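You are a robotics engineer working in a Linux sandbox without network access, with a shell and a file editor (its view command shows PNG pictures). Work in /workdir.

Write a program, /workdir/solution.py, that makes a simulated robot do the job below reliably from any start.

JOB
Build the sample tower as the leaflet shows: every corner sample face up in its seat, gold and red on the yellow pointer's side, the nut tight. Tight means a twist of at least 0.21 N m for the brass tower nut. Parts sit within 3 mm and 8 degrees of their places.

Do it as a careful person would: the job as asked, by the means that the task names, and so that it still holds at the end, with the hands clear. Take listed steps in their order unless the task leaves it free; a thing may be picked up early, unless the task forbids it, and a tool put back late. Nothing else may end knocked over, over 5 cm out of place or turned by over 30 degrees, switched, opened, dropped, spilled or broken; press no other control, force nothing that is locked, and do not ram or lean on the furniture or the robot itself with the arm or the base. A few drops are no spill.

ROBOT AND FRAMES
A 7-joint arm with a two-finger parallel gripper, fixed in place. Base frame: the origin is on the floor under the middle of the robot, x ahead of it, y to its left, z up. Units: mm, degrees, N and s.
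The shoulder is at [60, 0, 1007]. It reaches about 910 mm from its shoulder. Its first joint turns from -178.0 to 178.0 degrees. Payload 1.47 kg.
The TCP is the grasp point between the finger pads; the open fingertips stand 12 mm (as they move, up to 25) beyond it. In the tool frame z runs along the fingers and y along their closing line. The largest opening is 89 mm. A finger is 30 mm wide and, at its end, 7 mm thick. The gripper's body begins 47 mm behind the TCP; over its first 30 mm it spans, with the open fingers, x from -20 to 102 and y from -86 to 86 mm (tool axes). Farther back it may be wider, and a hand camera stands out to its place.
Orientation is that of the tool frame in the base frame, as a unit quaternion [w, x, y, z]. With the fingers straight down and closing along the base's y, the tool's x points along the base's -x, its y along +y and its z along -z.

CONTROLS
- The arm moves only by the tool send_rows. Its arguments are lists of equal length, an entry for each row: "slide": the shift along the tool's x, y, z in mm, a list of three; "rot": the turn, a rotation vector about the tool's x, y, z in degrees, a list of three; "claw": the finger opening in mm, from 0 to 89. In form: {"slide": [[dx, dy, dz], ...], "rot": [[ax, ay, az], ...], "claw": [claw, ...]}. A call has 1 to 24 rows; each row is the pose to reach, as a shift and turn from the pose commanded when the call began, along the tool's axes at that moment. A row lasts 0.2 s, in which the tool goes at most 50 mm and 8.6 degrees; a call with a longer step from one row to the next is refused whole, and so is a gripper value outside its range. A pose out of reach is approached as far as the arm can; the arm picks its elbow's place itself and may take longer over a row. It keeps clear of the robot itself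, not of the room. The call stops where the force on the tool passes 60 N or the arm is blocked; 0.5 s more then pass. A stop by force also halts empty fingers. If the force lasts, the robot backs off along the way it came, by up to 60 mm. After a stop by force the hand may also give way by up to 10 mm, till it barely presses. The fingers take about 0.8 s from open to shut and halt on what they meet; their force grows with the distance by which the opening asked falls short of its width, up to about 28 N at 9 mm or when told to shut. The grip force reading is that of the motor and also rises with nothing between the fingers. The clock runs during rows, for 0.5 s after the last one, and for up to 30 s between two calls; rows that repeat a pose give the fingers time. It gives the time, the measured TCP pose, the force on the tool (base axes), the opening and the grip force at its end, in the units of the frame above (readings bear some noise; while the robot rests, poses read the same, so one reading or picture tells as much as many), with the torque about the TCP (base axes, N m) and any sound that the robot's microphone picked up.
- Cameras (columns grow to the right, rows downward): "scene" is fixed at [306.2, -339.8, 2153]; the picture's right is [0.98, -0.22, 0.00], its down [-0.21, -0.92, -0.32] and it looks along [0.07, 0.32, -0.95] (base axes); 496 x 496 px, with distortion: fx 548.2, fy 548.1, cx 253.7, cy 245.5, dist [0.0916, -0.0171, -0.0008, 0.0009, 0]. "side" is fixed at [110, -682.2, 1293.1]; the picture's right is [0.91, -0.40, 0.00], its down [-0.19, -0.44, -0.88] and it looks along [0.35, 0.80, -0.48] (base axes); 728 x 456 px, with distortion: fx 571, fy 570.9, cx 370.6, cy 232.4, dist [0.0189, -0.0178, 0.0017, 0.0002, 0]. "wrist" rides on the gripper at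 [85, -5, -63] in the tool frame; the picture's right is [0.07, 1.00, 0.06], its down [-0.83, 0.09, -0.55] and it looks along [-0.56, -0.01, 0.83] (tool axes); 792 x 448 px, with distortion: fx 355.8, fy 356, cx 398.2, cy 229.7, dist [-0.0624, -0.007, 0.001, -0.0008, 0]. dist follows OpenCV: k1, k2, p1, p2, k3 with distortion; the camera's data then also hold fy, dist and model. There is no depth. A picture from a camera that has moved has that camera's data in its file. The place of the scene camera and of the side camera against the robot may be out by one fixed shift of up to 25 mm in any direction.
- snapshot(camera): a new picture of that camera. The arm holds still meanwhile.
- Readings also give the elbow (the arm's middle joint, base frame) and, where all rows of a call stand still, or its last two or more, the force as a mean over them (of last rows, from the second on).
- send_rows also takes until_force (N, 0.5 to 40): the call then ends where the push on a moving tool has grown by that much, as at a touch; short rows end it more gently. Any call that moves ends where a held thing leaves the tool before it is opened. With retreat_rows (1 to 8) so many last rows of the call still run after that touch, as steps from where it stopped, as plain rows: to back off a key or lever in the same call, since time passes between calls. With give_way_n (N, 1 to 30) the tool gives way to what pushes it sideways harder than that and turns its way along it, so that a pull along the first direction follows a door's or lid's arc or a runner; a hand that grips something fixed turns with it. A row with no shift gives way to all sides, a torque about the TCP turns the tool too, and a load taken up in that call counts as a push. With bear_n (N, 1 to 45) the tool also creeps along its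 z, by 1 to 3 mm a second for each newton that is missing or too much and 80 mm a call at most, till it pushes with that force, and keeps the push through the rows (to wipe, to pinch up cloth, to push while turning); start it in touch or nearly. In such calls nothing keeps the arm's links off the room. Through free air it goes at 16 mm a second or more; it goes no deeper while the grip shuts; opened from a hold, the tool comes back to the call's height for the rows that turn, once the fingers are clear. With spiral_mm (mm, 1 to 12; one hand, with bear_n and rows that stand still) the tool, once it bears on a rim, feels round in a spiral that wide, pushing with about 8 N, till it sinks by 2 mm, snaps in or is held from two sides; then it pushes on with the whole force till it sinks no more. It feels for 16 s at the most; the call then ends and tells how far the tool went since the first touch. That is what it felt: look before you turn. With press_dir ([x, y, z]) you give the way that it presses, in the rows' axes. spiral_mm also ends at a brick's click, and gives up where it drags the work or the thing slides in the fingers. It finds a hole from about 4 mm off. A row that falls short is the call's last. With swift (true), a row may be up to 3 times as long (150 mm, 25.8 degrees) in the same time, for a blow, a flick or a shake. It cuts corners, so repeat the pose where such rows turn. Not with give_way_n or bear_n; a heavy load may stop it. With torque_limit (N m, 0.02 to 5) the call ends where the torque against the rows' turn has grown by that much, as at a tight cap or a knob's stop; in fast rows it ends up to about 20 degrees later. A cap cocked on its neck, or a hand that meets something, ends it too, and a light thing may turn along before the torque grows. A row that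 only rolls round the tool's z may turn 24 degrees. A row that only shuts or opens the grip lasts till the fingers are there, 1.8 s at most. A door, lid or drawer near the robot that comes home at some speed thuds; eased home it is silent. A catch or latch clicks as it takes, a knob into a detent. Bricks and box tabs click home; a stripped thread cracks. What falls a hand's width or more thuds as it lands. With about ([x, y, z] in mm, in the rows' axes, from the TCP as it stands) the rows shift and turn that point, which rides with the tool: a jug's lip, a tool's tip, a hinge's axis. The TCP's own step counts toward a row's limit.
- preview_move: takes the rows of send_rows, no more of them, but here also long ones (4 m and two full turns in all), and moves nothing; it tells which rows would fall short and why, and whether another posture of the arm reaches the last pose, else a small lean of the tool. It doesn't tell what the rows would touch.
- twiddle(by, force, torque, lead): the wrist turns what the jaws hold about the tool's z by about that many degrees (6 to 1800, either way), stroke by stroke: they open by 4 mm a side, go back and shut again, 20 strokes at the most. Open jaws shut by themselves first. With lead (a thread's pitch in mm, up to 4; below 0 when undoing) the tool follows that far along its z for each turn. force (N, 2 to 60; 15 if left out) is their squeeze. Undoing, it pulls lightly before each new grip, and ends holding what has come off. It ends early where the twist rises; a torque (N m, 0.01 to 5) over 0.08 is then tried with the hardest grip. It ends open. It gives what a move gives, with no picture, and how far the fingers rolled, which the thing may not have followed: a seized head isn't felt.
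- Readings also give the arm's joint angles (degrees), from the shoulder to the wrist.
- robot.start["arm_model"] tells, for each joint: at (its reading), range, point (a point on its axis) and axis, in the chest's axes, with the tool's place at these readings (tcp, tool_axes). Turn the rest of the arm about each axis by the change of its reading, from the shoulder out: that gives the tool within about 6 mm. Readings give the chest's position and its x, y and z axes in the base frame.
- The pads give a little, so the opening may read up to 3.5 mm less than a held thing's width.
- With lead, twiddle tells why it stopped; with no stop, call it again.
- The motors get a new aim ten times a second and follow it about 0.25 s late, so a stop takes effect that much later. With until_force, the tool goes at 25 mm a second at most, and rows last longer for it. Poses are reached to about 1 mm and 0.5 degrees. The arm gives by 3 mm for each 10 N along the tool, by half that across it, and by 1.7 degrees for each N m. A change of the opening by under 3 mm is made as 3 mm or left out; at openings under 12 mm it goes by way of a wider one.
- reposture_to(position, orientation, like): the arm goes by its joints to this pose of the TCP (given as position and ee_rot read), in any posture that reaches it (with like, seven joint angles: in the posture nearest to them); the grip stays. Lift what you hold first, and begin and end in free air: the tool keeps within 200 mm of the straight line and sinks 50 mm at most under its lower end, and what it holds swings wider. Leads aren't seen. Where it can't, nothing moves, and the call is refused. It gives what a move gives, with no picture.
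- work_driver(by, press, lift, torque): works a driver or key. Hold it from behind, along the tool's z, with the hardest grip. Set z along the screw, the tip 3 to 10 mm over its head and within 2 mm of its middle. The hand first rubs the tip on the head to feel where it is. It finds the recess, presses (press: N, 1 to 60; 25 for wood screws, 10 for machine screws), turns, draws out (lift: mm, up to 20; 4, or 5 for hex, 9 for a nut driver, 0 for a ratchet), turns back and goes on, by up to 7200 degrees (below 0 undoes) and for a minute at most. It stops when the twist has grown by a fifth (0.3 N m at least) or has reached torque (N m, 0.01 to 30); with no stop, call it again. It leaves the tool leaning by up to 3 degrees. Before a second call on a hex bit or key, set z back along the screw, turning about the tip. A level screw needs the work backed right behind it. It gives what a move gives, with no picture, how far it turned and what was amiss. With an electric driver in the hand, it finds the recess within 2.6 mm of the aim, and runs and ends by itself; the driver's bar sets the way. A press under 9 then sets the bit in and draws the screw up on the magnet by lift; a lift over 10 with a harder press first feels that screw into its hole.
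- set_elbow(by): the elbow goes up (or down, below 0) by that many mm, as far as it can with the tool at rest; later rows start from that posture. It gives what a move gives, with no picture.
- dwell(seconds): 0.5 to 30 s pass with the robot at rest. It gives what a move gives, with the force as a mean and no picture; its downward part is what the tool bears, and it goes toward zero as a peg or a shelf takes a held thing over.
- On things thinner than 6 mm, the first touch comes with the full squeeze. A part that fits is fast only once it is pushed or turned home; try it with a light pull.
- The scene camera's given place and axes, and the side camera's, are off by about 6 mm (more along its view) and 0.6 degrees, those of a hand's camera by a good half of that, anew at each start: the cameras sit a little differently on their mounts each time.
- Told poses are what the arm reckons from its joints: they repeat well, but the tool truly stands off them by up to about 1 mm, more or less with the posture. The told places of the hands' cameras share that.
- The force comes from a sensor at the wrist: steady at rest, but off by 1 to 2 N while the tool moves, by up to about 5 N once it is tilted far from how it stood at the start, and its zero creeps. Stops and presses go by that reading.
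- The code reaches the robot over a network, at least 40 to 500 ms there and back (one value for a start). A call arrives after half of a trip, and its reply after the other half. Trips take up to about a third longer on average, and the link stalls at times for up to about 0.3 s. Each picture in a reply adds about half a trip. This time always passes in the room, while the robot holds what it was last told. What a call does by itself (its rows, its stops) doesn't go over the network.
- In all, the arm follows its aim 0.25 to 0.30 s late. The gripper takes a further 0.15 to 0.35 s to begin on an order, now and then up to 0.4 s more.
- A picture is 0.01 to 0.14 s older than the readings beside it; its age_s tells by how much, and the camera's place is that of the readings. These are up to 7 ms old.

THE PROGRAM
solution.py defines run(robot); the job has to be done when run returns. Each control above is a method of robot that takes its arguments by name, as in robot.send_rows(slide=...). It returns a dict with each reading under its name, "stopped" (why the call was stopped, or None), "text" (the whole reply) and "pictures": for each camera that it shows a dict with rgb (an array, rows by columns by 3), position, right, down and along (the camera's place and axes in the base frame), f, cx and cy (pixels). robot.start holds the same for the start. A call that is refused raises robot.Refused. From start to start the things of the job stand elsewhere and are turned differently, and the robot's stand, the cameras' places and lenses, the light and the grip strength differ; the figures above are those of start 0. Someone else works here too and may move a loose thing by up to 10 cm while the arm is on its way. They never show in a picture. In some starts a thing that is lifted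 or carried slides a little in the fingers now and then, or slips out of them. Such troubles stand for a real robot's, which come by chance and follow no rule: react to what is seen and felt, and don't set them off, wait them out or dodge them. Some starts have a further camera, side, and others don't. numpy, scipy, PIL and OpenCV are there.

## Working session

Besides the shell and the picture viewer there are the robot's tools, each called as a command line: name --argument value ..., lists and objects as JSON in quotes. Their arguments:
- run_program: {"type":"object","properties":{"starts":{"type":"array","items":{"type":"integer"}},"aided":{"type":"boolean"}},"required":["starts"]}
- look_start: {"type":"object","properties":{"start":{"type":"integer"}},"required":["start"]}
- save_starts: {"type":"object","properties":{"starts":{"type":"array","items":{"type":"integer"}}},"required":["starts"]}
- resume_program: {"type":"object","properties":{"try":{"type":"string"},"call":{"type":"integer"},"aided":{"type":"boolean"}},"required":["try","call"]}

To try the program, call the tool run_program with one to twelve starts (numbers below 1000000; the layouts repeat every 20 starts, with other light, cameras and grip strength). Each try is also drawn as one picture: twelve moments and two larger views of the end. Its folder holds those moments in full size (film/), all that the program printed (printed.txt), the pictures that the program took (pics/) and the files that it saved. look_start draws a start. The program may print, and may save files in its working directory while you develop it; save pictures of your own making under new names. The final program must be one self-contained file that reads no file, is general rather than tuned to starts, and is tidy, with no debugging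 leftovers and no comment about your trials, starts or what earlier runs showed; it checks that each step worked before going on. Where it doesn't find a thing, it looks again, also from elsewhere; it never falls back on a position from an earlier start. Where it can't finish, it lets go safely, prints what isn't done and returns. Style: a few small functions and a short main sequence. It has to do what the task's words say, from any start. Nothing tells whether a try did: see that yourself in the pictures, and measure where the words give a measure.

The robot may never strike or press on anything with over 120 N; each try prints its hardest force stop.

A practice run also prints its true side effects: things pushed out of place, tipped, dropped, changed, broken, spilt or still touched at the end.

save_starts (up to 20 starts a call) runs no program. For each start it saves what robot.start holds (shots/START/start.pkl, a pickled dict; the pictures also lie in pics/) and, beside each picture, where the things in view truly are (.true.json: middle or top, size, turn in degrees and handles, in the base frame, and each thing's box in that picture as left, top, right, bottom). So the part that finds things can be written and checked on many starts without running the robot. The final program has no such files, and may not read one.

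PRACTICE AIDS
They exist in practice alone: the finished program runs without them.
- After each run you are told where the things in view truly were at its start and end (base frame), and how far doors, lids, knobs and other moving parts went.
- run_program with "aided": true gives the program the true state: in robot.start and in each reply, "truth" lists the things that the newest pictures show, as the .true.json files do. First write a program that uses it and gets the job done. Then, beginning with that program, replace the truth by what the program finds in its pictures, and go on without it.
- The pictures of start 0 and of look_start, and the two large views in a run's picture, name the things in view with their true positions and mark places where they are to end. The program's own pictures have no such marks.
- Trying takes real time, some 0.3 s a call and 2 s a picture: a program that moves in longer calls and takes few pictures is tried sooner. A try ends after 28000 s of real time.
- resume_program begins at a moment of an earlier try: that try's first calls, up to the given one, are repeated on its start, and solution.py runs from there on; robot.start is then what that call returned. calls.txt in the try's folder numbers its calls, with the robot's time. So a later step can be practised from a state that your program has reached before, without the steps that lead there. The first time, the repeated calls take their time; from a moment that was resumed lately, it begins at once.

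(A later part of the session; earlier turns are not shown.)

```bash
cd /workdir && cat src/a_geom.py src/b_shape.py src/c_parts.py src/d_view.py
```

```text
"""Builds the sample tower: three rounds of sleeve, tier and four corner samples, then header and nut.

Units are mm, degrees and N. A pose is a 4x4 matrix in the robot's base frame.
"""
import collections
import itertools

import cv2
import numpy as np
from scipy import ndimage, optimize
from scipy.spatial import cKDTree

X, Y, Z = np.eye(3)
FINGERS_DOWN = np.diag([1.0, -1.0, -1.0, 1.0])


class Trouble(Exception):
    """A step did not work out."""


# ---------------------------------------------------------------- poses

def wrap(angle, period=360.0):
    return (angle + period / 2) % period - period / 2


def unit(v):
    return v / np.maximum(np.linalg.norm(v, axis=-1, keepdims=True), 1e-9)


def shift(x=0.0, y=0.0, z=0.0):
    pose = np.eye(4)
    pose[:3, 3] = x, y, z
    return pose


def turn(rotvec):
    pose = np.eye(4)
    pose[:3, :3] = cv2.Rodrigues(np.radians(np.asarray(rotvec, float)))[0]
    return pose


def rotvec(pose):
    return np.degrees(cv2.Rodrigues(np.ascontiguousarray(pose[:3, :3]))[0].ravel())


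def nudge(six):
    """A pose from a shift and a rotation vector."""
    return shift(*six[:3]) @ turn(six[3:6])


def raised(pose, by):
    return shift(z=by) @ pose


def inv(pose):
    return np.linalg.inv(pose)


def apply(pose, points):
    return np.asarray(points, float) @ pose[:3, :3].T + pose[:3, 3]


def bearing(v):
    return np.degrees(np.arctan2(v[1], v[0]))


def swing(a, b):
    """The shortest turn that takes direction a to direction b, as a rotation vector."""
    axis = np.cross(a, b)
    return unit(axis) * np.degrees(np.arctan2(np.linalg.norm(axis), np.dot(a, b)))


def tilt(pose):
    return np.degrees(np.arccos(np.clip(pose[2, 2], -1, 1)))


def apart(a, b):
    """Distance and angle between two poses."""
    return np.linalg.norm(a[:3, 3] - b[:3, 3]), np.linalg.norm(rotvec(inv(a) @ b))


def hand_at(point, heading, lean=0.0):
    """Tool pose, fingers down, its camera on the heading's side; a positive lean lowers the camera."""
    return shift(*point) @ turn(Z * heading) @ turn(Y * lean) @ FINGERS_DOWN


# ---------------------------------------------------------------- shapes

def prism(outline, low, high, hole=False):
    """A loft (rings, hole) that stands on a counter-clockwise outline."""
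    return [np.c_[outline, np.full(len(outline), z)] for z in (low, high)], hole


def mitre(profile, corner, length):
    """An L-shaped loft: its outer corner at (corner, corner), its profile as (way in from outside, height)."""
    side, z = corner - np.array(profile)[:, 0], np.array(profile)[:, 1]
    end = np.full(len(z), corner - length)
    return [np.c_[side, end, z], np.c_[side, side, z], np.c_[end, side, z]], False


def rectangle(x0, x1, y0, y1):
    return np.array([(x0, y0), (x1, y0), (x1, y1), (x0, y1)], float)


def square(half):
    return rectangle(-half, half, -half, half)


def circle(radius, count=36):
    angles = np.arange(count) * 2 * np.pi / count
    return radius * np.c_[np.cos(angles), np.sin(angles)]


def loft_edges(rings, hole):
    """The edges of a loft as (start, end, normal of one face, normal of the other)."""
    ahead = [np.roll(ring, -1, 0) for ring in rings]
    sides = [unit(np.cross(ahead[k] - rings[k], rings[k + 1] - rings[k])) for k in range(len(rings) - 1)]
    last = unit(rings[-1] - rings[-2])
    if hole:
        return [(rings[-1], ahead[-1], last, -last)]
    edges = [(rings[0], ahead[0], sides[0], unit(rings[0] - rings[1])), (rings[-1], ahead[-1], sides[-1], last)]
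    return edges + [(rings[k], rings[k + 1], side, np.roll(side, 1, 0)) for k, side in enumerate(sides)]


class Shape:
    """A polyhedral model made of lofts, with points spread along its edges."""

    def __init__(self, lofts, spacing=2.0):
        self.faces = []
        for rings, hole in lofts:
            if not hole:
                self.faces += [rings[0], rings[-1]]
                for a, b in zip(rings, rings[1:]):
                    self.faces += list(np.stack([a, np.roll(a, -1, 0), np.roll(b, -1, 0), b], 1))
        self.corners = np.vstack(self.faces)
        quads = np.array([face for face in self.faces if len(face) == 4])
        self.quad_normals = unit(np.cross(quads[:, 2] - quads[:, 0], quads[:, 3] - quads[:, 1]))
        self.quad_levels = (self.quad_normals * quads[:, 0]).sum(1)
        self.quads = quads
        edges = np.concatenate([np.stack(e, 1) for loft in lofts for e in loft_edges(*loft)])
        counts = np.maximum(1, np.linalg.norm(edges[:, 1] - edges[:, 0], axis=1) // spacing).astype(int)
        self.share = np.concatenate([(np.arange(n) + 1.0) / (n + 1) for n in counts])
        self.counts = counts
        edges = np.repeat(edges, counts, 0)
        self.points = edges[:, 0] + self.share[:, None] * (edges[:, 1] - edges[:, 0])
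        self.tangents = unit(edges[:, 1] - edges[:, 0])
        self.normals = edges[:, 2:]

    def hides(self, eye, points):
        """Which points lie behind this shape, seen from the eye."""
        rays = points - eye
        spokes = self.quads - eye
        sides = rays @ np.cross(spokes, np.roll(spokes, -1, 1)).reshape(-1, 3).T > 0
        within = sides.reshape(len(rays), -1, 4).sum(2) % 4 == 0
        eye_side = np.sign(self.quad_normals @ eye - self.quad_levels)
        return (within & ((points @ self.quad_normals.T - self.quad_levels) * eye_side < -0.1)).any(1)

    def outline(self, eye):
        """Indices of the edge points that show from the eye, and which of them are mere creases."""
        front = (self.normals * (eye - self.points)[:, None]).sum(2) > 0
        crease = front.all(1) & ((self.normals[:, 0] * self.normals[:, 1]).sum(1) < 0.3)
        shown = np.flatnonzero(crease | (front[:, 0] != front[:, 1]))
        shown = shown[~self.hides(eye, self.points[shown])]
        return shown, crease[shown]


# ---------------------------------------------------------------- the kit (sizes before scaling)

STACK_STEP = 22.8                      # height of a sleeve, and of a tier with its hub
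PLATE, FENCE_TOP, HUB = 5.7, 4.6, 12.3
FOOT_RADIUS, FOOT_RIM, FOOT_TOP, ROD_SHOULDER, ROD_TOP = 66.5, 10.0, 16.7, 179.5, 189.8
HEADER_HEIGHT, NUT_HEIGHT, PITCH = 26.5, 14.4, 1.5
TIGHT = 0.21                           # N m
SIZES = ("large", "medium", "small")
TIERS = {"large": (81.4, 44.4, 58.45), "medium": (66.2, 36.4, 46.95), "small": (51.9, 28.4, 36.5)}
SAMPLES = {"large": (68.6, 22.6, 17.0), "medium": (55.2, 18.9, 16.0), "small": (41.9, 15.1, 15.1)}
SEAT_TURNS = {"white": 180, "blue": 90, "red": 0, "gold": 270}     # from the corner left of the pointer
STEPS = [name for size in SIZES for name in ["sleeve", f"{size} tier"] + [f"{size} {colour} sample" for colour in SEAT_TURNS]]
STEPS += ["header", "nut"]
OTHER_RESTS = {"sleeve": [Y * 90], "header": [X * 90, X * 180], "nut": [X * 90, X * 180], "sample": [X * -90, Y * 90, X * 180]}


def tier_lofts(half, fence_length, block):
    fence = mitre([(0, 0), (2.6, 0), (2.6, 3.0), (1.8, 4.2), (-0.2, FENCE_TOP)], half, fence_length)[0]
    stop = [np.c_[rectangle(block - 13.25, block - cut, block - 13.25, block - cut), [z] * 4]
            for cut, z in ((0, 0), (0, 2.5), (1.25, FENCE_TOP))]
    seats = [([apply(shift(z=PLATE) @ turn(Z * angle), ring) for ring in rings], False)
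             for angle in SEAT_TURNS.values() for rings in (fence, stop)]
    return [prism(square(half), 0, PLATE), prism(square(HUB), PLATE, STACK_STEP),
            prism(square(5.0), 0, STACK_STEP, hole=True)] + seats


def sample_lofts(length, w, h):
    moulding = [(0, 0), (w - 3.8, 0), (w - 3.8, 5.4), (w, 5.4), (w, 0.71 * h), (0.82 * w, 0.86 * h),
                (0.5 * w, 0.83 * h), (0.27 * w, 0.98 * h), (0.1 * w, h), (0, 0.89 * h)]
    return [mitre(moulding, length / 2, length)]


def foot_lofts():
    """The foot, its pointer along x, the square rod and the stud."""
    return [prism(circle(FOOT_RADIUS, 72), 0, FOOT_RIM), prism(np.array([(59, -14.7), (95.5, 0), (59, 14.7)]), 0, 12.3),
            prism(square(4.75), FOOT_TOP, ROD_SHOULDER), prism(circle(3.4, 16), ROD_SHOULDER, ROD_TOP)]


class Kind:
    """A kind of part: its form, colour, size class, and the turn after which it looks the same."""

    def __init__(self, form, colour, period, lofts, scale, size=None):
        self.form, self.colour, self.period, self.scale, self.size = form, colour, period, scale, size
        self.name = " ".join(word for word in (size, colour if form == "sample" else None, form) if word)
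        lofts = [([ring * scale for ring in rings], hole) for rings, hole in lofts]
        self.shape, self.blob = Shape(lofts, 3.0 if form in ("tier", "foot") else 2.0), Shape(lofts[:1])
        self.height = self.shape.corners[:, 2].max()
        self.box = np.array([(self.blob.corners.min(0), self.blob.corners.max(0))])
        self.radius = np.linalg.norm(self.blob.corners[:, :2], axis=1).max()
        self.rests = [(np.eye(4), period)] + [(self.laid(turn(way)), 360) for way in OTHER_RESTS.get(form, ())]
        self.twins = [np.eye(4)] + [shift(z=self.height) @ turn(X * 180)] * (form == "sleeve")

    def laid(self, attitude):
        corners = apply(attitude, self.blob.corners)
        return shift(*-(corners.min(0) + corners.max(0))[:2] / 2, -corners[:, 2].min()) @ attitude

    def alike(self, a, b, distance, angle):
        """Whether two poses of this kind of part are much the same, allowing for its symmetry."""
        change, middle = inv(a) @ b, Z * self.height / 2
        lean = min(tilt(change), 180 - tilt(change)) if self.form == "sleeve" else tilt(change)
        twist = abs(wrap(bearing(change[:2, 0]), self.period)) if self.period else 0
        return np.linalg.norm(apply(change, middle) - middle) < distance and max(lean, twist) < angle


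def make_kit(scale):
    nut = [np.c_[circle(r), [z] * 36] for r, z in ((14.8, 0), (14.8, 12.8), (13.8, NUT_HEIGHT))]
    sleeve = [prism(circle(12.3), 0, STACK_STEP), prism(circle(6.95), 0, STACK_STEP, hole=True)]
    header = [prism(rectangle(-34, 34, -10.35, 10.35), 0, HEADER_HEIGHT), prism(square(5), 0, HEADER_HEIGHT, hole=True)]
    kinds = [Kind("foot", "slate", 0, foot_lofts(), scale), Kind("sleeve", "black", 0, sleeve, scale),
             Kind("header", "green", 180, header, scale), Kind("nut", "brass", 0, [(nut, False)], scale)]
    for size in SIZES:
        kinds.append(Kind("tier", "wood", 90, tier_lofts(*TIERS[size]), scale, size))
        kinds += [Kind("sample", colour, 360, sample_lofts(*SAMPLES[size]), scale, size) for colour in SEAT_TURNS]
    return {kind.name: kind for kind in kinds}


# ---------------------------------------------------------------- pictures

def fingertip(opening):
    """How far the fingertips stand beyond the TCP."""
    return np.sqrt(55.0 ** 2 - (opening / 2 - 9.0) ** 2) - 29.9


def finger_boxes(opening):
    """The fingers and their links as (low corner, high corner) in the tool frame."""
    tip, pad = fingertip(opening), opening / 2
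    one = [((-16, pad, tip - 22), (16, pad + 8, tip)), ((-16, pad, tip - 38), (16, pad + 13, tip - 22)),
           ((-17, pad, tip - 50), (17, pad + 24, tip - 38)), ((-17, min(pad, 12), -47), (17, pad + 34, tip - 50))]
    return one + [((a[0], -b[1], a[2]), (b[0], -a[1], b[2])) for a, b in one]


class View:
    """A picture of the wrist camera, with the hand's pose and opening."""

    def __init__(self, picture, hand, opening, mount_error):
        self.rgb = np.asarray(picture["rgb"], np.float32)
        self.focal = np.array([picture["f"], picture.get("fy", picture["f"])])
        self.centre = np.array([picture["cx"], picture["cy"]])
        self.dist = np.asarray(picture.get("dist", np.zeros(5)), float)
        u, _, vt = np.linalg.svd(np.array([picture[k] for k in ("right", "down", "along")], float).T)
        self.told = shift(*picture["position"])
        self.told[:3, :3] = u @ vt
        self.hand, self.opening, self.mount_error = hand, opening, mount_error

    @property
    def pose(self):
        return self.told @ nudge(self.mount_error)

    def lens(self, points):
        """Pixels of points that are given in the camera's frame."""
        depth = np.maximum(points[..., 2], np.hypot(points[..., 0], points[..., 1]) / 1.7)
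        x, y = points[..., 0] / depth, points[..., 1] / depth
        k1, k2, p1, p2, k3 = self.dist
        r2 = x * x + y * y
        gain = 1 + r2 * (k1 + r2 * (k2 + r2 * k3))
        bent = [x * gain + 2 * p1 * x * y + p2 * (r2 + 2 * x * x), y * gain + p1 * (r2 + 2 * y * y) + 2 * p2 * x * y]
        return np.stack(bent, -1) * self.focal + self.centre

    def pixels(self, points):
        return self.lens(apply(inv(self.pose), points))

    def read(self, pixels):
        grid = pixels.astype(np.float32).reshape(len(pixels), -1, 2)
        colours = cv2.remap(self.rgb, grid, None, cv2.INTER_CUBIC, borderMode=cv2.BORDER_REPLICATE)
        return np.clip(colours, 0, 255).reshape(pixels.shape[:-1] + (3,))

    def shows(self, points):
        """Which points are in the picture and not behind the hand."""
        local = apply(inv(self.pose), points)
        pixels = self.lens(local)
        shown = np.hypot(local[..., 0], local[..., 1]) < 1.6 * local[..., 2]
        shown &= ((pixels > 3) & (pixels < np.array(self.rgb.shape[1::-1]) - 4)).all(-1)
        eye = apply(inv(self.hand), self.pose[:3, 3])
        slopes = 1 / (apply(inv(self.hand), points) - eye + 1e-9)
        for low, high in finger_boxes(self.opening) + [((-30, -52, -150), (30, 52, -45))]:
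            a, b = (np.array(low) - (1, 0.7, 1) - eye) * slopes, (np.array(high) + (1, 0.7, 1) - eye) * slopes
            shown &= np.minimum(a, b).max(-1).clip(0) > np.maximum(a, b).min(-1).clip(None, 1)
        return shown


# ---------------------------------------------------------------- fitting shapes to the edges in pictures

class Edges:
    """A shape's outline in one view, with the picture's edge strength across it."""
    STEP = 0.5

    def __init__(self, view, shape, in_camera, reach, screens):
        shown, crease = shape.outline(inv(in_camera)[:3, 3])
        points = shape.points[shown]
        pixels = view.lens(apply(in_camera, points))
        along = view.lens(apply(in_camera, points + shape.tangents[shown])) - pixels
        length, along = np.linalg.norm(along, axis=1), unit(along)
        across = along[:, ::-1] * (1, -1)
        world = apply(view.pose @ in_camera, points)
        keep = view.shows(world)
        for screen in screens:
            keep &= ~screen.hides(view.pose[:3, 3], world)
        weights = np.minimum(length, 1.5) * np.where(crease, 0.4, 1.0)
        a, b = cKDTree(pixels).query_pairs(4.5, output_type="ndarray").T
        gap = np.abs(((pixels[a] - pixels[b]) * across[a]).sum(1))
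        twin = (gap > 0.6) & (gap < 3.5) & (np.abs((along[a] * along[b]).sum(1)) > 0.98)
        crowded = np.unique(np.r_[a[twin], b[twin]])
        weights[crowded] *= np.where(crease[crowded], 0.02, 0.3)
        self.view, self.points, self.pixels = view, points[keep], pixels[keep]
        self.across, self.weights = across[keep], weights[keep]
        self.offsets = np.arange(-reach, reach + 0.1, self.STEP)
        self.strength = self.measure(along[keep]) if keep.any() else np.zeros((0, len(self.offsets)))

    def measure(self, along):
        steps = np.arange(self.offsets[0] - 2, self.offsets[-1] + 2.1, self.STEP)
        line = self.pixels[:, None] + steps[:, None] * self.across[:, None]
        colours = sum(self.view.read(line + k * along[:, None]) for k in (-1.2, 0, 1.2)) / 3
        slope = ndimage.gaussian_filter1d(colours, 1.2, 1, order=1) / self.STEP
        level = ndimage.uniform_filter1d(colours.mean(2), 25, 1) + 40
        return (np.linalg.norm(slope, axis=2) / level)[:, 4:-4]

    def moved(self, in_camera):
        """How far each point moves across its edge, in pixels, if the shape stands so."""
        return ((self.view.lens(apply(in_camera, self.points)) - self.pixels) * self.across).sum(1)


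def best_draw(strength, slopes, weights, reach):
    """Searches the parameters at random, ever more narrowly, for the most edge under the outline."""
    random = np.random.default_rng(0)
    merit = strength / (strength + 0.06)
    size = slopes.shape[1]
    draws, spread = random.normal(size=(1500, size)), 1.0
    for blur in (2.5, 1.8, 1.2, 0.8, 0.5):
        table = ndimage.gaussian_filter1d(merit, blur / Edges.STEP, 1)
        table -= 0.5 * ndimage.gaussian_filter1d(merit, 3 * blur / Edges.STEP, 1)
        table[:, [0, -1]] = table.mean()
        columns = np.clip((draws @ slopes.T + reach) / Edges.STEP + 0.5, 0, merit.shape[1] - 1).astype(int)
        scores = table[np.arange(len(table)), columns] @ weights / weights.sum() - 0.001 * (draws ** 2).sum(1)
        best = draws[np.argsort(-scores)[:20]]
        spread *= 0.5
        steps = best[random.integers(20, size=600)] - best[random.integers(20, size=600)]
        draws = np.r_[best, np.repeat(best, 30, 0) + 0.5 * steps + 0.4 * spread * random.normal(size=(600, size))]
    return best[0]


def nearest_peaks(strength, offsets):
    """For each point the offset and strength of the likeliest edge near it."""
    left, middle, right = strength[:, :-2], strength[:, 1:-1], strength[:, 2:]
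    merit = ((middle > left) & (middle >= right)) * middle * np.exp(-(offsets[1:-1] / 1.6) ** 2)
    at = np.arange(len(merit)), merit.argmax(1)
    fine = 0.5 * (right[at] - left[at]) / np.maximum(2 * middle[at] - left[at] - right[at], 1e-9)
    return offsets[1:-1][at[1]] + np.clip(fine, -1, 1) * Edges.STEP, middle[at] * (merit[at] > 0)


def fit(pairs, place, size, search=True, screens=(), start=None):
    """Finds the parameters x that lay the shapes' outlines on the pictures' edges.

    pairs lists (view, shape), place(x) gives each pair's pose in its camera, and x is expected to be
    of order one. Returns x and the share of the outlines that lies on an edge.
    """
    x = np.zeros(size) if start is None else np.array(start, float)
    for reach in (20, 3, 3, 2.5) if search else (3, 3, 2.5):
        edges = [Edges(view, shape, pose, reach, screens) for (view, shape), pose in zip(pairs, place(x))]
        weights = np.concatenate([e.weights for e in edges])
        if weights.sum() < 5:
            return x, 0.0
        strength = np.vstack([e.strength for e in edges])
        slopes = np.array([np.concatenate([e.moved(pose) for e, pose in zip(edges, place(x + 0.01 * step))])
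                           for step in np.eye(size)]).T / 0.01
        if reach > 3:
            some = slice(None, None, 1 + len(weights) // 500)
            x = x + best_draw(strength[some], slopes[some], weights[some], reach)
            continue
        found, peak = nearest_peaks(strength, edges[0].offsets)
        clear = weights * peak ** 2 / (peak ** 2 + 0.03 ** 2)
        change = np.zeros(size)
        for width in (1.5, 1.0, 0.7, 0.7):
            trust = clear / (1 + ((found - slopes @ change) / width) ** 2) ** 2
            change = np.linalg.solve((slopes.T * trust) @ slopes + np.eye(size), slopes.T @ (trust * found) - x)
        x = x + change
    return x, clear[np.abs(found - slopes @ change) < 0.9].sum() / weights.sum()
```

```bash
cd /workdir && cat src/e_find.py
```

```text
# ---------------------------------------------------------------- finding things

LEAST_SCORE = 0.62


class Thing:
    def __init__(self, kind, pose, score=0.0):
        self.kind, self.pose, self.score = kind, pose, score

    @property
    def middle(self):
        return apply(self.pose, Z * self.kind.height / 2)

    @property
    def points(self):
        return apply(self.pose, self.kind.shape.points)

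    @property
    def footprint(self):
        return cv2.convexHull(apply(self.pose, self.kind.blob.corners)[:, :2].astype(np.float32))

    def hides(self, eye, points):
        back = inv(self.pose)
        return self.kind.shape.hides(apply(back, eye), apply(back, points))


def ramp(value, zero, one):
    return np.clip((value - zero) / (one - zero), 0, 1)


def disc(radius):
    return cv2.getStructuringElement(cv2.MORPH_ELLIPSE, (2 * int(radius) + 1,) * 2)


def colour_masks(rgb, valid, on_wood):
    """How much each cell of a top view looks like the table and like each of the kit's colours."""
    hue, sat, val = cv2.split(cv2.cvtColor(rgb, cv2.COLOR_RGB2HSV))

    def tinted(middle, width, least):
        return ramp(np.abs(wrap(hue - middle)), width + 8, width) * ramp(sat, least - 0.06, least + 0.06)

    def against(ground):
        ground = (ground & valid).astype(np.float32)
        return val * (cv2.blur(ground, (61, 61)) + 1e-3) / (cv2.blur(ground * val, (61, 61)) + 0.12)

    def closed(mask, kernel):
        return cv2.morphologyEx(mask, cv2.MORPH_CLOSE, kernel)

    green = ramp(np.log(rgb + 5) @ np.float32([-0.65, 1, -0.35]), 0.09, 0.14) * tinted(140, 50, 0.08)
    warm, rich = closed(tinted(42, 21, 0.28), np.ones((3, 3))), closed(tinted(44, 12, 0.62), disc(2))
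    filled = np.where(valid, val, np.median(np.r_[val[valid], 100])).clip(0, 255).astype(np.uint8)
    light = val / np.maximum(cv2.medianBlur(filled, 61), 10)
    white = (ramp(light, 0.55, 0.75) if on_wood else ramp(light, 1.15, 1.4)) * ramp(sat, 0.36, 0.24) * (1 - green)
    gold = np.maximum(rich, ramp(light, 1.15, 1.4) * ramp(sat, 0.42, 0.34) * cv2.dilate(rich, disc(2)))
    dark = ramp(np.maximum(light, against((green < 0.5) & (sat < 0.25))), 0.85, 0.65) * ramp(sat * val, 28, 18)
    masks = {"table": green, "red": tinted(0, 14, 0.36), "blue": tinted(218, 18, 0.25), "yellow": tinted(48, 15, 0.35),
             "wood": warm, "bare": warm * (1 - gold), "gold": gold if on_wood else np.maximum(gold, 0.6 * warm),
             "white": white, "brass": np.maximum(warm, white), "black": closed(dark * (1 - 0.7 * green), disc(2)),
             "green": green * np.maximum(closed(1 - green * valid, np.ones((23, 23))), ramp(against(green > 0.5), 0.95, 0.8))}
    return {name: (mask * valid).astype(np.float32) for name, mask in masks.items()}


def level_grid(corner, count, cell, level):
    xs, ys = np.meshgrid(corner[0] + cell * np.arange(count), corner[1] + cell * np.arange(count))
    return np.stack([xs, ys, np.full(xs.shape, float(level))], -1)


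class TopView:
    """A view thrown onto the level plane on which things stand: that of the mats, or of a tier on the tower."""
    CELL = 2.0

    def __init__(self, view, table, level=None):
        self.view, self.table, self.level, self.eye = view, table, level or table.level, view.pose[:3, 3]
        span = max(250, 1.1 * (self.eye[2] - self.level))
        self.corner = self.eye[:2] - span
        grid = level_grid(self.corner, 2 * int(span / self.CELL), self.CELL, self.level)
        self.valid = (view.shows(grid[::2, ::2]) & table.covers(grid[::2, ::2])).repeat(2, 0).repeat(2, 1)
        self.rgb = view.read(view.pixels(grid)) / table.white
        self.masks = colour_masks(self.rgb, self.valid, level is not None)
        if self.eye[2] - self.level > 350 and level is None:          # too far off to tell gold from wood
            self.masks["gold"] = np.maximum(self.masks["gold"], self.masks["wood"])

    def cells(self, points):
        rays = points - self.eye
        reach = (self.level - self.eye[2]) / np.minimum(rays[..., 2:], -5)
        return (self.eye[:2] + rays[..., :2] * reach - self.corner) / self.CELL

    def places(self, cells):
        return np.concatenate([self.corner + cells * self.CELL, np.full(cells.shape[:-1] + (1,), self.level)], -1)

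    def sample(self, image, points):
        return ndimage.map_coordinates(image, np.moveaxis(self.cells(points), -1, 0)[::-1], order=0)

    def stamp(self, shape, pose, origin=(0, 0), size=None):
        """A shape's silhouette in the window of cells that begins at origin."""
        image = np.zeros(size or self.valid.shape, np.float32)
        corners = np.round((self.cells(apply(pose, shape.corners)) - origin) * 16).astype(np.int32)
        for face in np.split(corners, np.cumsum([len(face) for face in shape.faces])[:-1]):
            cv2.fillPoly(image, [face], 1.0, shift=4)
        return image * np.maximum(1.5 * cv2.blur(image, (3, 3)) - 0.5, 0)

    def uncovered(self, things):
        """The cells in view that these things do not take up."""
        taken = sum((self.stamp(thing.kind.shape, thing.pose) for thing in things), np.zeros(self.valid.shape))
        return (self.valid & (cv2.dilate(taken, disc(1)) == 0)).astype(np.float32)

    def overlap(self, thing, free):
        """How well a thing's silhouette and its colour cover each other, and how much of it is in view."""
        body, mask = self.stamp(thing.kind.blob, thing.pose), self.masks[thing.kind.colour]
        if thing.kind.form == "sample" and tilt(thing.pose) > 45:          # its back and ends are bare wood
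            back = self.stamp(thing.kind.blob, thing.pose @ np.diag([1, 1, 0, 1])) * (apply(inv(thing.pose), self.eye)[2] < 0)
            mask = np.maximum(mask * (1 - back), self.masks["bare"])
        rim, mask = cv2.dilate(body, np.ones((7, 7))) - body, mask * free
        seen = np.vdot(body, free)
        return np.vdot(body, mask) / (seen + np.vdot(rim, mask) + 1), seen / (body.sum() + 1)

    def best_match(self, kind, rest, mask, free, centre, reach):
        """The best place and turn for a kind of thing, resting so, within reach of a cell."""
        attitude, period = rest
        half = int((kind.radius + 1.5 * apply(attitude, kind.blob.corners)[:, 2].max()) / self.CELL) + 4
        window = np.float32([[1, 0, half + reach - centre[0]], [0, 1, half + reach - centre[1]]])
        mask, free = (cv2.warpAffine(image, window, (2 * (half + reach) + 1,) * 2) for image in (mask, free))
        best = Thing(kind, np.eye(4))
        for angle in np.arange(0, max(period, 1), 6 if kind.form == "tier" else 12):
            pose = shift(*self.places(centre)) @ turn(Z * angle) @ attitude
            body = self.stamp(kind.blob, pose, centre - half, (2 * half + 1,) * 2)
            rim = cv2.dilate(body, np.ones((7, 7))) - body
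            inside, around, seen = (cv2.matchTemplate(*pair, cv2.TM_CCORR) for pair in ((mask, body), (mask, rim), (free, body)))
            _, score, _, at = cv2.minMaxLoc(inside / (around + 0.7 * seen + 0.3 * body.sum()))
            if score > best.score:
                best = Thing(kind, shift(*((np.array(at) - reach) * self.CELL)) @ pose, score)
        return best

    def proposals(self, family, free, others, tumbled):
        """Rough guesses at things of one colour, from the patches that the other views bear out."""
        def tint(top):
            return np.maximum(top.masks[family[0].colour], top.masks["bare"] * tumbled)

        radii = [kind.radius / self.CELL for kind in family]
        ways = [(kind, rest) for kind in family for k, rest in enumerate(kind.rests) if kind.form != "sample" or (k > 0) == tumbled]
        least, mask, found = 0.5 * min(radii) ** 2, tint(self) * free, []
        patches = cv2.morphologyEx((mask > 0.5).astype(np.uint8), cv2.MORPH_OPEN, disc(1 + min(radii) // 20 * 5))
        _, labels, stats, _ = cv2.connectedComponentsWithStats(patches)
        for label, (x, y, w, h, area) in list(enumerate(stats))[1:]:
            if not least < area < 2000 + 6 * max(radii) ** 2:
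                continue
            places = self.places(np.argwhere(labels == label)[:, ::-1])
            echo = [(top.sample(tint(top), places).sum(), top.sample(top.valid, places).sum()) for top in others]
            for _ in range(3 * (np.divide(*np.sum(echo, 0)) > 0.3)):
                centre, reach = np.array([x + w // 2, y + h // 2]), max(w, h) // 2
                guesses = [self.best_match(kind, rest, mask, free, centre, reach) for kind, rest in ways]
                best = max(guesses, key=lambda guess: guess.score)
                found += [guess for guess in guesses if guess.score > max(0.45, best.score - 0.1)]
                mask *= 1 - cv2.dilate(self.stamp(best.kind.blob, best.pose), disc(1))
                if best.score < 0.45 or mask[labels == label].sum() < least:
                    break
        return found

    def foot_guess(self, kind):
        """The likeliest round patch that is not table and has a yellow pointer at its rim."""
        inner = FOOT_RADIUS * kind.scale / self.CELL
        ys, xs = np.mgrid[-45:46, -45:46]

        def ring(image, low, high):
            kernel = ((np.hypot(xs, ys) >= low) & (np.hypot(xs, ys) < high)).astype(np.float32)
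            return cv2.filter2D(image, -1, kernel / kernel.sum(), borderType=cv2.BORDER_CONSTANT)

        grey = self.valid - np.max([self.masks[colour] for colour in ("table", "red", "blue", "wood")], 0)
        merit = ring(grey, 0, inner - 1) ** 6 * ring(self.masks["table"], inner + 2, inner + 6)
        _, score, _, at = cv2.minMaxLoc(merit * ramp(ring(self.masks["yellow"], inner, inner + 9), 0, 0.02))
        poses = [shift(*self.places(np.array(at)) - FOOT_RIM * Z) @ turn(Z * angle) for angle in range(360)]
        pointer = [self.sample(self.masks["yellow"], apply(pose, [(66, 0, 12), (74, 0, 12)])).sum() for pose in poses]
        return Thing(kind, poses[ndimage.gaussian_filter1d(pointer, 5, mode="wrap").argmax()], score)


def refit_together(things, views, spread, frame, screens=(), search=True):
    """The move that lays things on the views' edges, and the share of their outlines that then fits.

    spread is how far they may be off, in mm and degrees along the frame's axes. Each of several
    views may shift a little against the others, as the arm's reckoning does.
    """
    cameras = [inv(view.pose) @ frame for view in views]
    poses = [inv(frame) @ thing.pose for thing in things]
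    slack = 0.4 * (len(views) > 1)

    def place(x):
        move = nudge(x[:6] * spread)
        return [shift(*slack * x[6 + 2 * k:8 + 2 * k]) @ camera @ move @ pose for k, camera in enumerate(cameras) for pose in poses]

    pairs = [(view, thing.kind.shape) for view in views for thing in things]
    x, support = fit(pairs, place, 6 + 2 * len(views), search, screens)
    return frame @ nudge(x[:6] * spread) @ inv(frame), support


def refit(thing, views, spread, frame=None, screens=(), search=True):
    move, support = refit_together([thing], views, spread, shift(*thing.middle) if frame is None else frame, screens, search)
    return Thing(thing.kind, move @ thing.pose, support)


def coincide(a, b, share=0.5):
    """Whether two things would take up the same room."""
    if np.linalg.norm((a.middle - b.middle)[:2]) > max(a.kind.radius, b.kind.radius):
        return False
    a, b = a.footprint, b.footprint
    return cv2.intersectConvexConvex(a, b)[0] > share * min(cv2.contourArea(a), cv2.contourArea(b))


def levelled(thing):
    """A thing turned about its middle into the nearest of the attitudes in which it rests."""
    upright = min((swing(thing.pose[:3, :3] @ attitude[2, :3], Z) for attitude, _ in thing.kind.rests), key=np.linalg.norm)
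    return Thing(thing.kind, shift(*thing.middle) @ turn(upright) @ shift(*-thing.middle) @ thing.pose)


def hole_seen(kind, pose, view):
    """How plainly a view shows the nut's blind hole where this pose has it; below zero if there is none."""
    if unit(apply(inv(pose), view.pose[:3, 3]))[2] > -0.3:
        return 0
    middle, rim = (np.median(view.read(view.pixels(apply(pose, np.c_[circle(r * kind.scale), [0] * 36])))[:, 1]) for r in (2, 9))
    return 0.78 - middle / (rim + 1)


def word_seen(kind, pose, view):
    """How much better than by chance the word on the header's side reads in a view, if it has this pose."""
    def strokes(image):
        return ndimage.gaussian_filter(image, 1.0) - ndimage.gaussian_filter(image, (1.0, 7))

    facing = -unit(apply(inv(pose), view.pose[:3, 3]))[1]
    if abs(facing) < 0.2:
        return 0
    word = cv2.putText(np.zeros((90, 420), np.uint8), "SAMPLES", (5, 75), cv2.FONT_HERSHEY_TRIPLEX, 2.5, 255, 4)
    x, y, w, h = cv2.boundingRect(word)
    word = np.pad(cv2.resize(np.float32(word[y:y + h, x:x + w]), (114, 18), interpolation=cv2.INTER_AREA), 2)
    zs, xs = np.mgrid[21:5:-0.5, -31.5:31.5:0.5]
    face = np.stack([xs, np.full_like(xs, -10.35), zs], -1) * kind.scale
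    seen = view.read(view.pixels(apply(pose @ turn(Z * 180 * (facing < 0)), face)))[..., 0]
    return max(0, cv2.matchTemplate(strokes(seen), strokes(word), cv2.TM_CCOEFF_NORMED).max() - 0.4)


def right_way_up(thing, views):
    """A nut or header turned over if the views show that it lies so; their outlines do not tell."""
    mark = {"nut": hole_seen, "header": word_seen}.get(thing.kind.form)
    over = Thing(thing.kind, thing.pose @ shift(z=thing.kind.height) @ turn(Y * 180), thing.score)
    return max(thing, over, key=lambda t: 0.03 * t.pose[2, 2] + sum(mark(t.kind, t.pose, view) for view in views)) if mark else thing


def confirm(guess, tops, frees, known):
    """Fits a guess to the views that show it best, and scores it by edges and colour together."""
    rays = np.array([top.eye - guess.middle for top in tops])
    worth = np.array([top.overlap(guess, free)[1] for top, free in zip(tops, frees)]) ** 4
    worth *= np.where(unit(rays)[:, 2] > 0.97, 0.7, 1) / np.linalg.norm(rays, axis=1)      # tops glare from right above
    best = [k for k in np.argsort(-worth)[:3] if worth[k] >= 0.1 * worth.max()]
    screens = [thing for thing in known if any(thing.hides(tops[k].eye, guess.points[::5]).any() for k in best)]
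    kind, views = guess.kind, [tops[k].view for k in best]
    allowance = 1.15 if kind.colour in ("black", "white") else 1          # gloss and shadows blur these
    doubt = 0.12 * ramp(tops[0].table.off_ground(guess.middle), 80, 160)

    def fitted(start, spread):
        thing = refit(start, views, spread, screens=screens)
        thing.score = (thing.score + allowance * np.mean([tops[k].overlap(thing, frees[k])[0] for k in best])) / 2 - doubt
        return right_way_up(thing, views)

    flat = fitted(levelled(guess), (3, 3, 4, 0, 0, 4))
    if len(best) < 2 or not 0.45 < flat.score < 0.88:
        return flat
    flat = max(flat, fitted(levelled(guess), (1, 1, 0.5, 0, 0, 3)), key=lambda thing: thing.score)      # a wide fit may catch on shadows
    tipped = fitted(fitted(guess, (3, 3, 4, 9, 9, 5)), (1.5, 1.5, 2, 5, 5, 2))
    if kind.form == "sleeve" and flat.score < 0.75:          # its silhouette tells little of how it lies
        poses = [shift(*tipped.middle) @ turn(Z * angle) @ turn(Y * 90) @ shift(z=-kind.height / 2) for angle in range(0, 180, 30)]
        flat = max([flat] + [fitted(Thing(kind, pose), (3, 3, 5, 0, 0, 10)) for pose in poses], key=lambda thing: thing.score)
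        flat = fitted(flat, (2, 2, 3, 0, 0, 6))
    return tipped if tipped.score > flat.score + 0.03 and apart(tipped.pose, levelled(tipped).pose)[1] > 3 else flat


def pick_out(candidates, wanted, least):
    """The candidates that together fill the list of wanted kinds best, and the kinds left over."""
    sites = {}
    for thing in sorted((thing for thing in candidates if thing.score > least), key=lambda thing: -thing.score):
        site = next((other for other in sites if coincide(thing, other)), thing)
        sites.setdefault(site, {}).setdefault(thing.kind, thing)
    offers = [[site.get(kind) for kind in wanted] for site in sites.values()]
    gains = np.reshape([[thing.score - least if thing else 0 for thing in row] for row in offers], (len(offers), len(wanted)))
    chosen = {k: offers[row][k] for row, k in zip(*optimize.linear_sum_assignment(-gains)) if offers[row][k]}
    return list(chosen.values()), [kind for k, kind in enumerate(wanted) if k not in chosen]


def find_things(tops, wanted, known=(), believed=(), lost=None):
    """Things of the wanted kinds beside the known ones.

    Those believed to be in view are tried first. A lost sample is sought on its other faces too.
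    """
    frees = [top.uncovered(known) for top in tops]
    guesses = [thing for thing in believed if sum(top.overlap(thing, free)[1] for top, free in zip(tops, frees)) > min(1.5, 0.8 * len(tops))]
    candidates = list(believed) + [confirm(thing, tops, frees, known) for thing in guesses]
    for thing in guesses:
        thing.score = LEAST_SCORE + 0.001          # kept on the map unless something fits better
    for top, free in zip(tops, frees):
        sure, missing = pick_out(candidates, wanted, 0.8)
        free = free * top.uncovered(sure)
        searches = [([kind for kind in dict.fromkeys(missing) if kind.colour == colour], False)
                    for colour in sorted({kind.colour for kind in missing})]
        for family, tumbled in searches + [([lost], True)] * (lost in missing and lost.form == "sample"):
            for guess in top.proposals(family, free, tops, tumbled):
                if not any(old.kind is guess.kind and old.score > guess.score - 0.1
                           and guess.kind.alike(guess.pose, old.pose, 7, 15) for old in guesses):
                    guesses.append(guess)
                    candidates.append(confirm(guess, tops, frees, known))
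    DEBUG[:] = candidates  #D
    return pick_out(candidates, wanted, LEAST_SCORE)[0]


DEBUG = []  #D
def self_calibrate(thing, views):
    """The camera's error on its mount, and a thing's pose and scale, from varied views of that thing."""
    spread, corners = np.r_[4, 4, 5, 0.4, 0.4, 0.4, 5, 5, 8, 0.3, 0.3, 2, 0.04], thing.kind.blob.corners

    def sighting(view):
        frame = shift(*thing.middle) @ turn(swing(Z, view.pose[:3, 3] - thing.middle))
        return refit(refit(thing, [view], (6, 6, 12, 0.5, 0.5, 2), frame), [view], (2, 2, 6, 1, 1, 1), frame)

    def place(x):
        p = x[:13] * spread
        pose = thing.pose @ nudge(p[6:12]) @ np.diag([1 + p[12]] * 3 + [1])
        return [inv(shift(*0.5 * slack) @ view.told @ nudge(p[:6])) @ pose for view, slack in zip(views, x[13:].reshape(-1, 3))]

    def misfit(x):
        return np.concatenate([x] + [2 * seen.score ** 2 * (view.lens(apply(pose, corners)) - view.pixels(apply(seen.pose, corners))).ravel()
                                     for view, pose, seen in zip(views, place(x), sightings)])

    sightings, size = [sighting(view) for view in views], 13 + 3 * len(views)
    x = optimize.least_squares(misfit, np.zeros(size), loss="soft_l1", max_nfev=15).x
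    for _ in range(2):
        x, support = fit([(view, thing.kind.shape) for view in views], place, size, False, start=x)
    p = x[:13] * spread
    return p[:6], Thing(thing.kind, thing.pose @ nudge(p[6:12]), support), thing.kind.scale * (1.001 + p[12])


class Table:
    """The level of the mats, the colour of the light, and where the table's top lies bare."""
    CELL = 12.0

    def __init__(self, views, shoulder):
        def discord(level):
            grid = level_grid(shoulder[:2] + (150, -250), 80, 9.0, level)
            shown = np.array([view.shows(grid) for view in views])[..., None]
            colours = np.array([view.read(view.pixels(grid)) for view in views])
            tints = colours / (colours.sum(-1, keepdims=True) + 30)
            mean = (tints * shown).sum(0) / np.maximum(shown.sum(0), 1)
            return (np.abs(tints - mean) * shown).sum() / np.maximum(shown.sum(0) - 1, 0).sum()

        rough = min(shoulder[2] - np.arange(160, 380, 20), key=discord)
        self.level = min(rough + np.arange(-15, 16, 5), key=discord) - PLATE
        self.shoulder, self.white = shoulder, np.ones(3, np.float32)
        self.grid = level_grid(shoulder[:2] + (-150, -750), 145, self.CELL, 0)
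        self.extent = np.abs(np.linalg.norm((self.grid - shoulder)[..., :2], axis=-1) - 580) < 420
        self.green = self.bare = self.mats = self.lane = self.ground = self.extent

    def covers(self, points, region=None):
        cells = np.moveaxis(points - self.grid[0, 0], -1, 0)[1::-1] / self.CELL
        return ndimage.map_coordinates(self.extent if region is None else region, cells, order=0)

    def off_ground(self, point):
        """How far a point is from the part of the table where the kit lay."""
        return np.linalg.norm((self.grid[self.ground] - point)[:, :2], axis=1).min()

    def hull(self, points):
        cells = np.round((points[:, :2] - self.grid[0, 0, :2]) / self.CELL).astype(np.int32)
        return cv2.fillConvexPoly(np.zeros(self.extent.shape, np.uint8), cv2.convexHull(cells), 1) > 0

    def learn(self, views, tiers):
        """Takes the level and the grey of the mat from the tiers, then maps the green top."""
        self.level = np.median([tier.pose[2, 3] for tier in tiers])
        mat = np.vstack([apply(t.pose, t.kind.blob.points * (1, 1, 0) * (1 + 16 / t.kind.radius)) for t in tiers])
        colours = np.vstack([view.read(view.pixels(mat))[view.shows(mat)] for view in views]) + 1
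        tints = colours / colours.mean(1, keepdims=True)
        self.white = np.median(tints[tints[:, 1] < np.percentile(tints[:, 1], 70)], 0)
        tops, grid = [TopView(view, self) for view in views], self.grid + Z * self.level
        self.green = sum(top.sample(top.masks["table"] - 0.6 * top.valid, grid) for top in tops) > 0
        labels, _ = ndimage.label(ndimage.binary_opening(self.green))
        self.bare = (labels > 0) & (np.bincount(labels.ravel())[labels] > 40)
        corners = cv2.boxPoints(cv2.minAreaRect(self.grid[self.bare][:, :2].astype(np.float32)))
        self.extent &= ndimage.binary_dilation(self.hull(corners) | self.hull(mat))

    def learn_mats(self, groups, foot):
        """Maps the mats on which these groups of parts lie, and the level ground round the foot."""
        clouds = [np.vstack([thing.points for thing in group]) for group in groups if group]
        self.ground = self.hull(np.vstack(clouds + [foot.points]))
        self.mats = ndimage.binary_fill_holes(np.any([self.hull(cloud) for cloud in clouds], 0) & ~self.green)
        self.lane = ndimage.binary_erosion(ndimage.binary_closing(self.green | self.hull(foot.points), disc(2)))

    def flat_spots(self, radius, bare_level):
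        """Points on the mats and the bare top where a thing of this radius can lie flat."""
        room = [ndimage.distance_transform_edt(region)[::2, ::2] * self.CELL for region in (self.mats, self.bare)]
        grid = self.grid[::2, ::2]
        return np.r_[grid[room[0] > min(radius, 30) + 25] + Z * self.level, grid[room[1] > radius + 25] + Z * bare_level]

    def clutter(self, tops, things):
        """Points on the leaflet and on whatever else hides the table outside the kit's ground."""
        ground = self.hull(np.vstack([thing.points[:, :2] for thing in things] + [circle(150) + self.shoulder[:2]]))
        cloud = np.stack([self.grid + Z * (self.level + height) for height in np.arange(0, 290, self.CELL)])
        solid = np.broadcast_to(self.extent & ~self.bare & ~ground, cloud.shape[:-1]).copy()
        for top in tops:
            solid &= top.sample(cv2.erode(top.masks["table"], disc(3)), cloud) < 0.8
        solid[0] = ndimage.binary_opening(solid[0], disc(3))
        solid = np.cumprod(solid, 0) > 0
        return cloud[solid & solid[5] & ~ndimage.binary_erosion(solid, border_value=1)]
```

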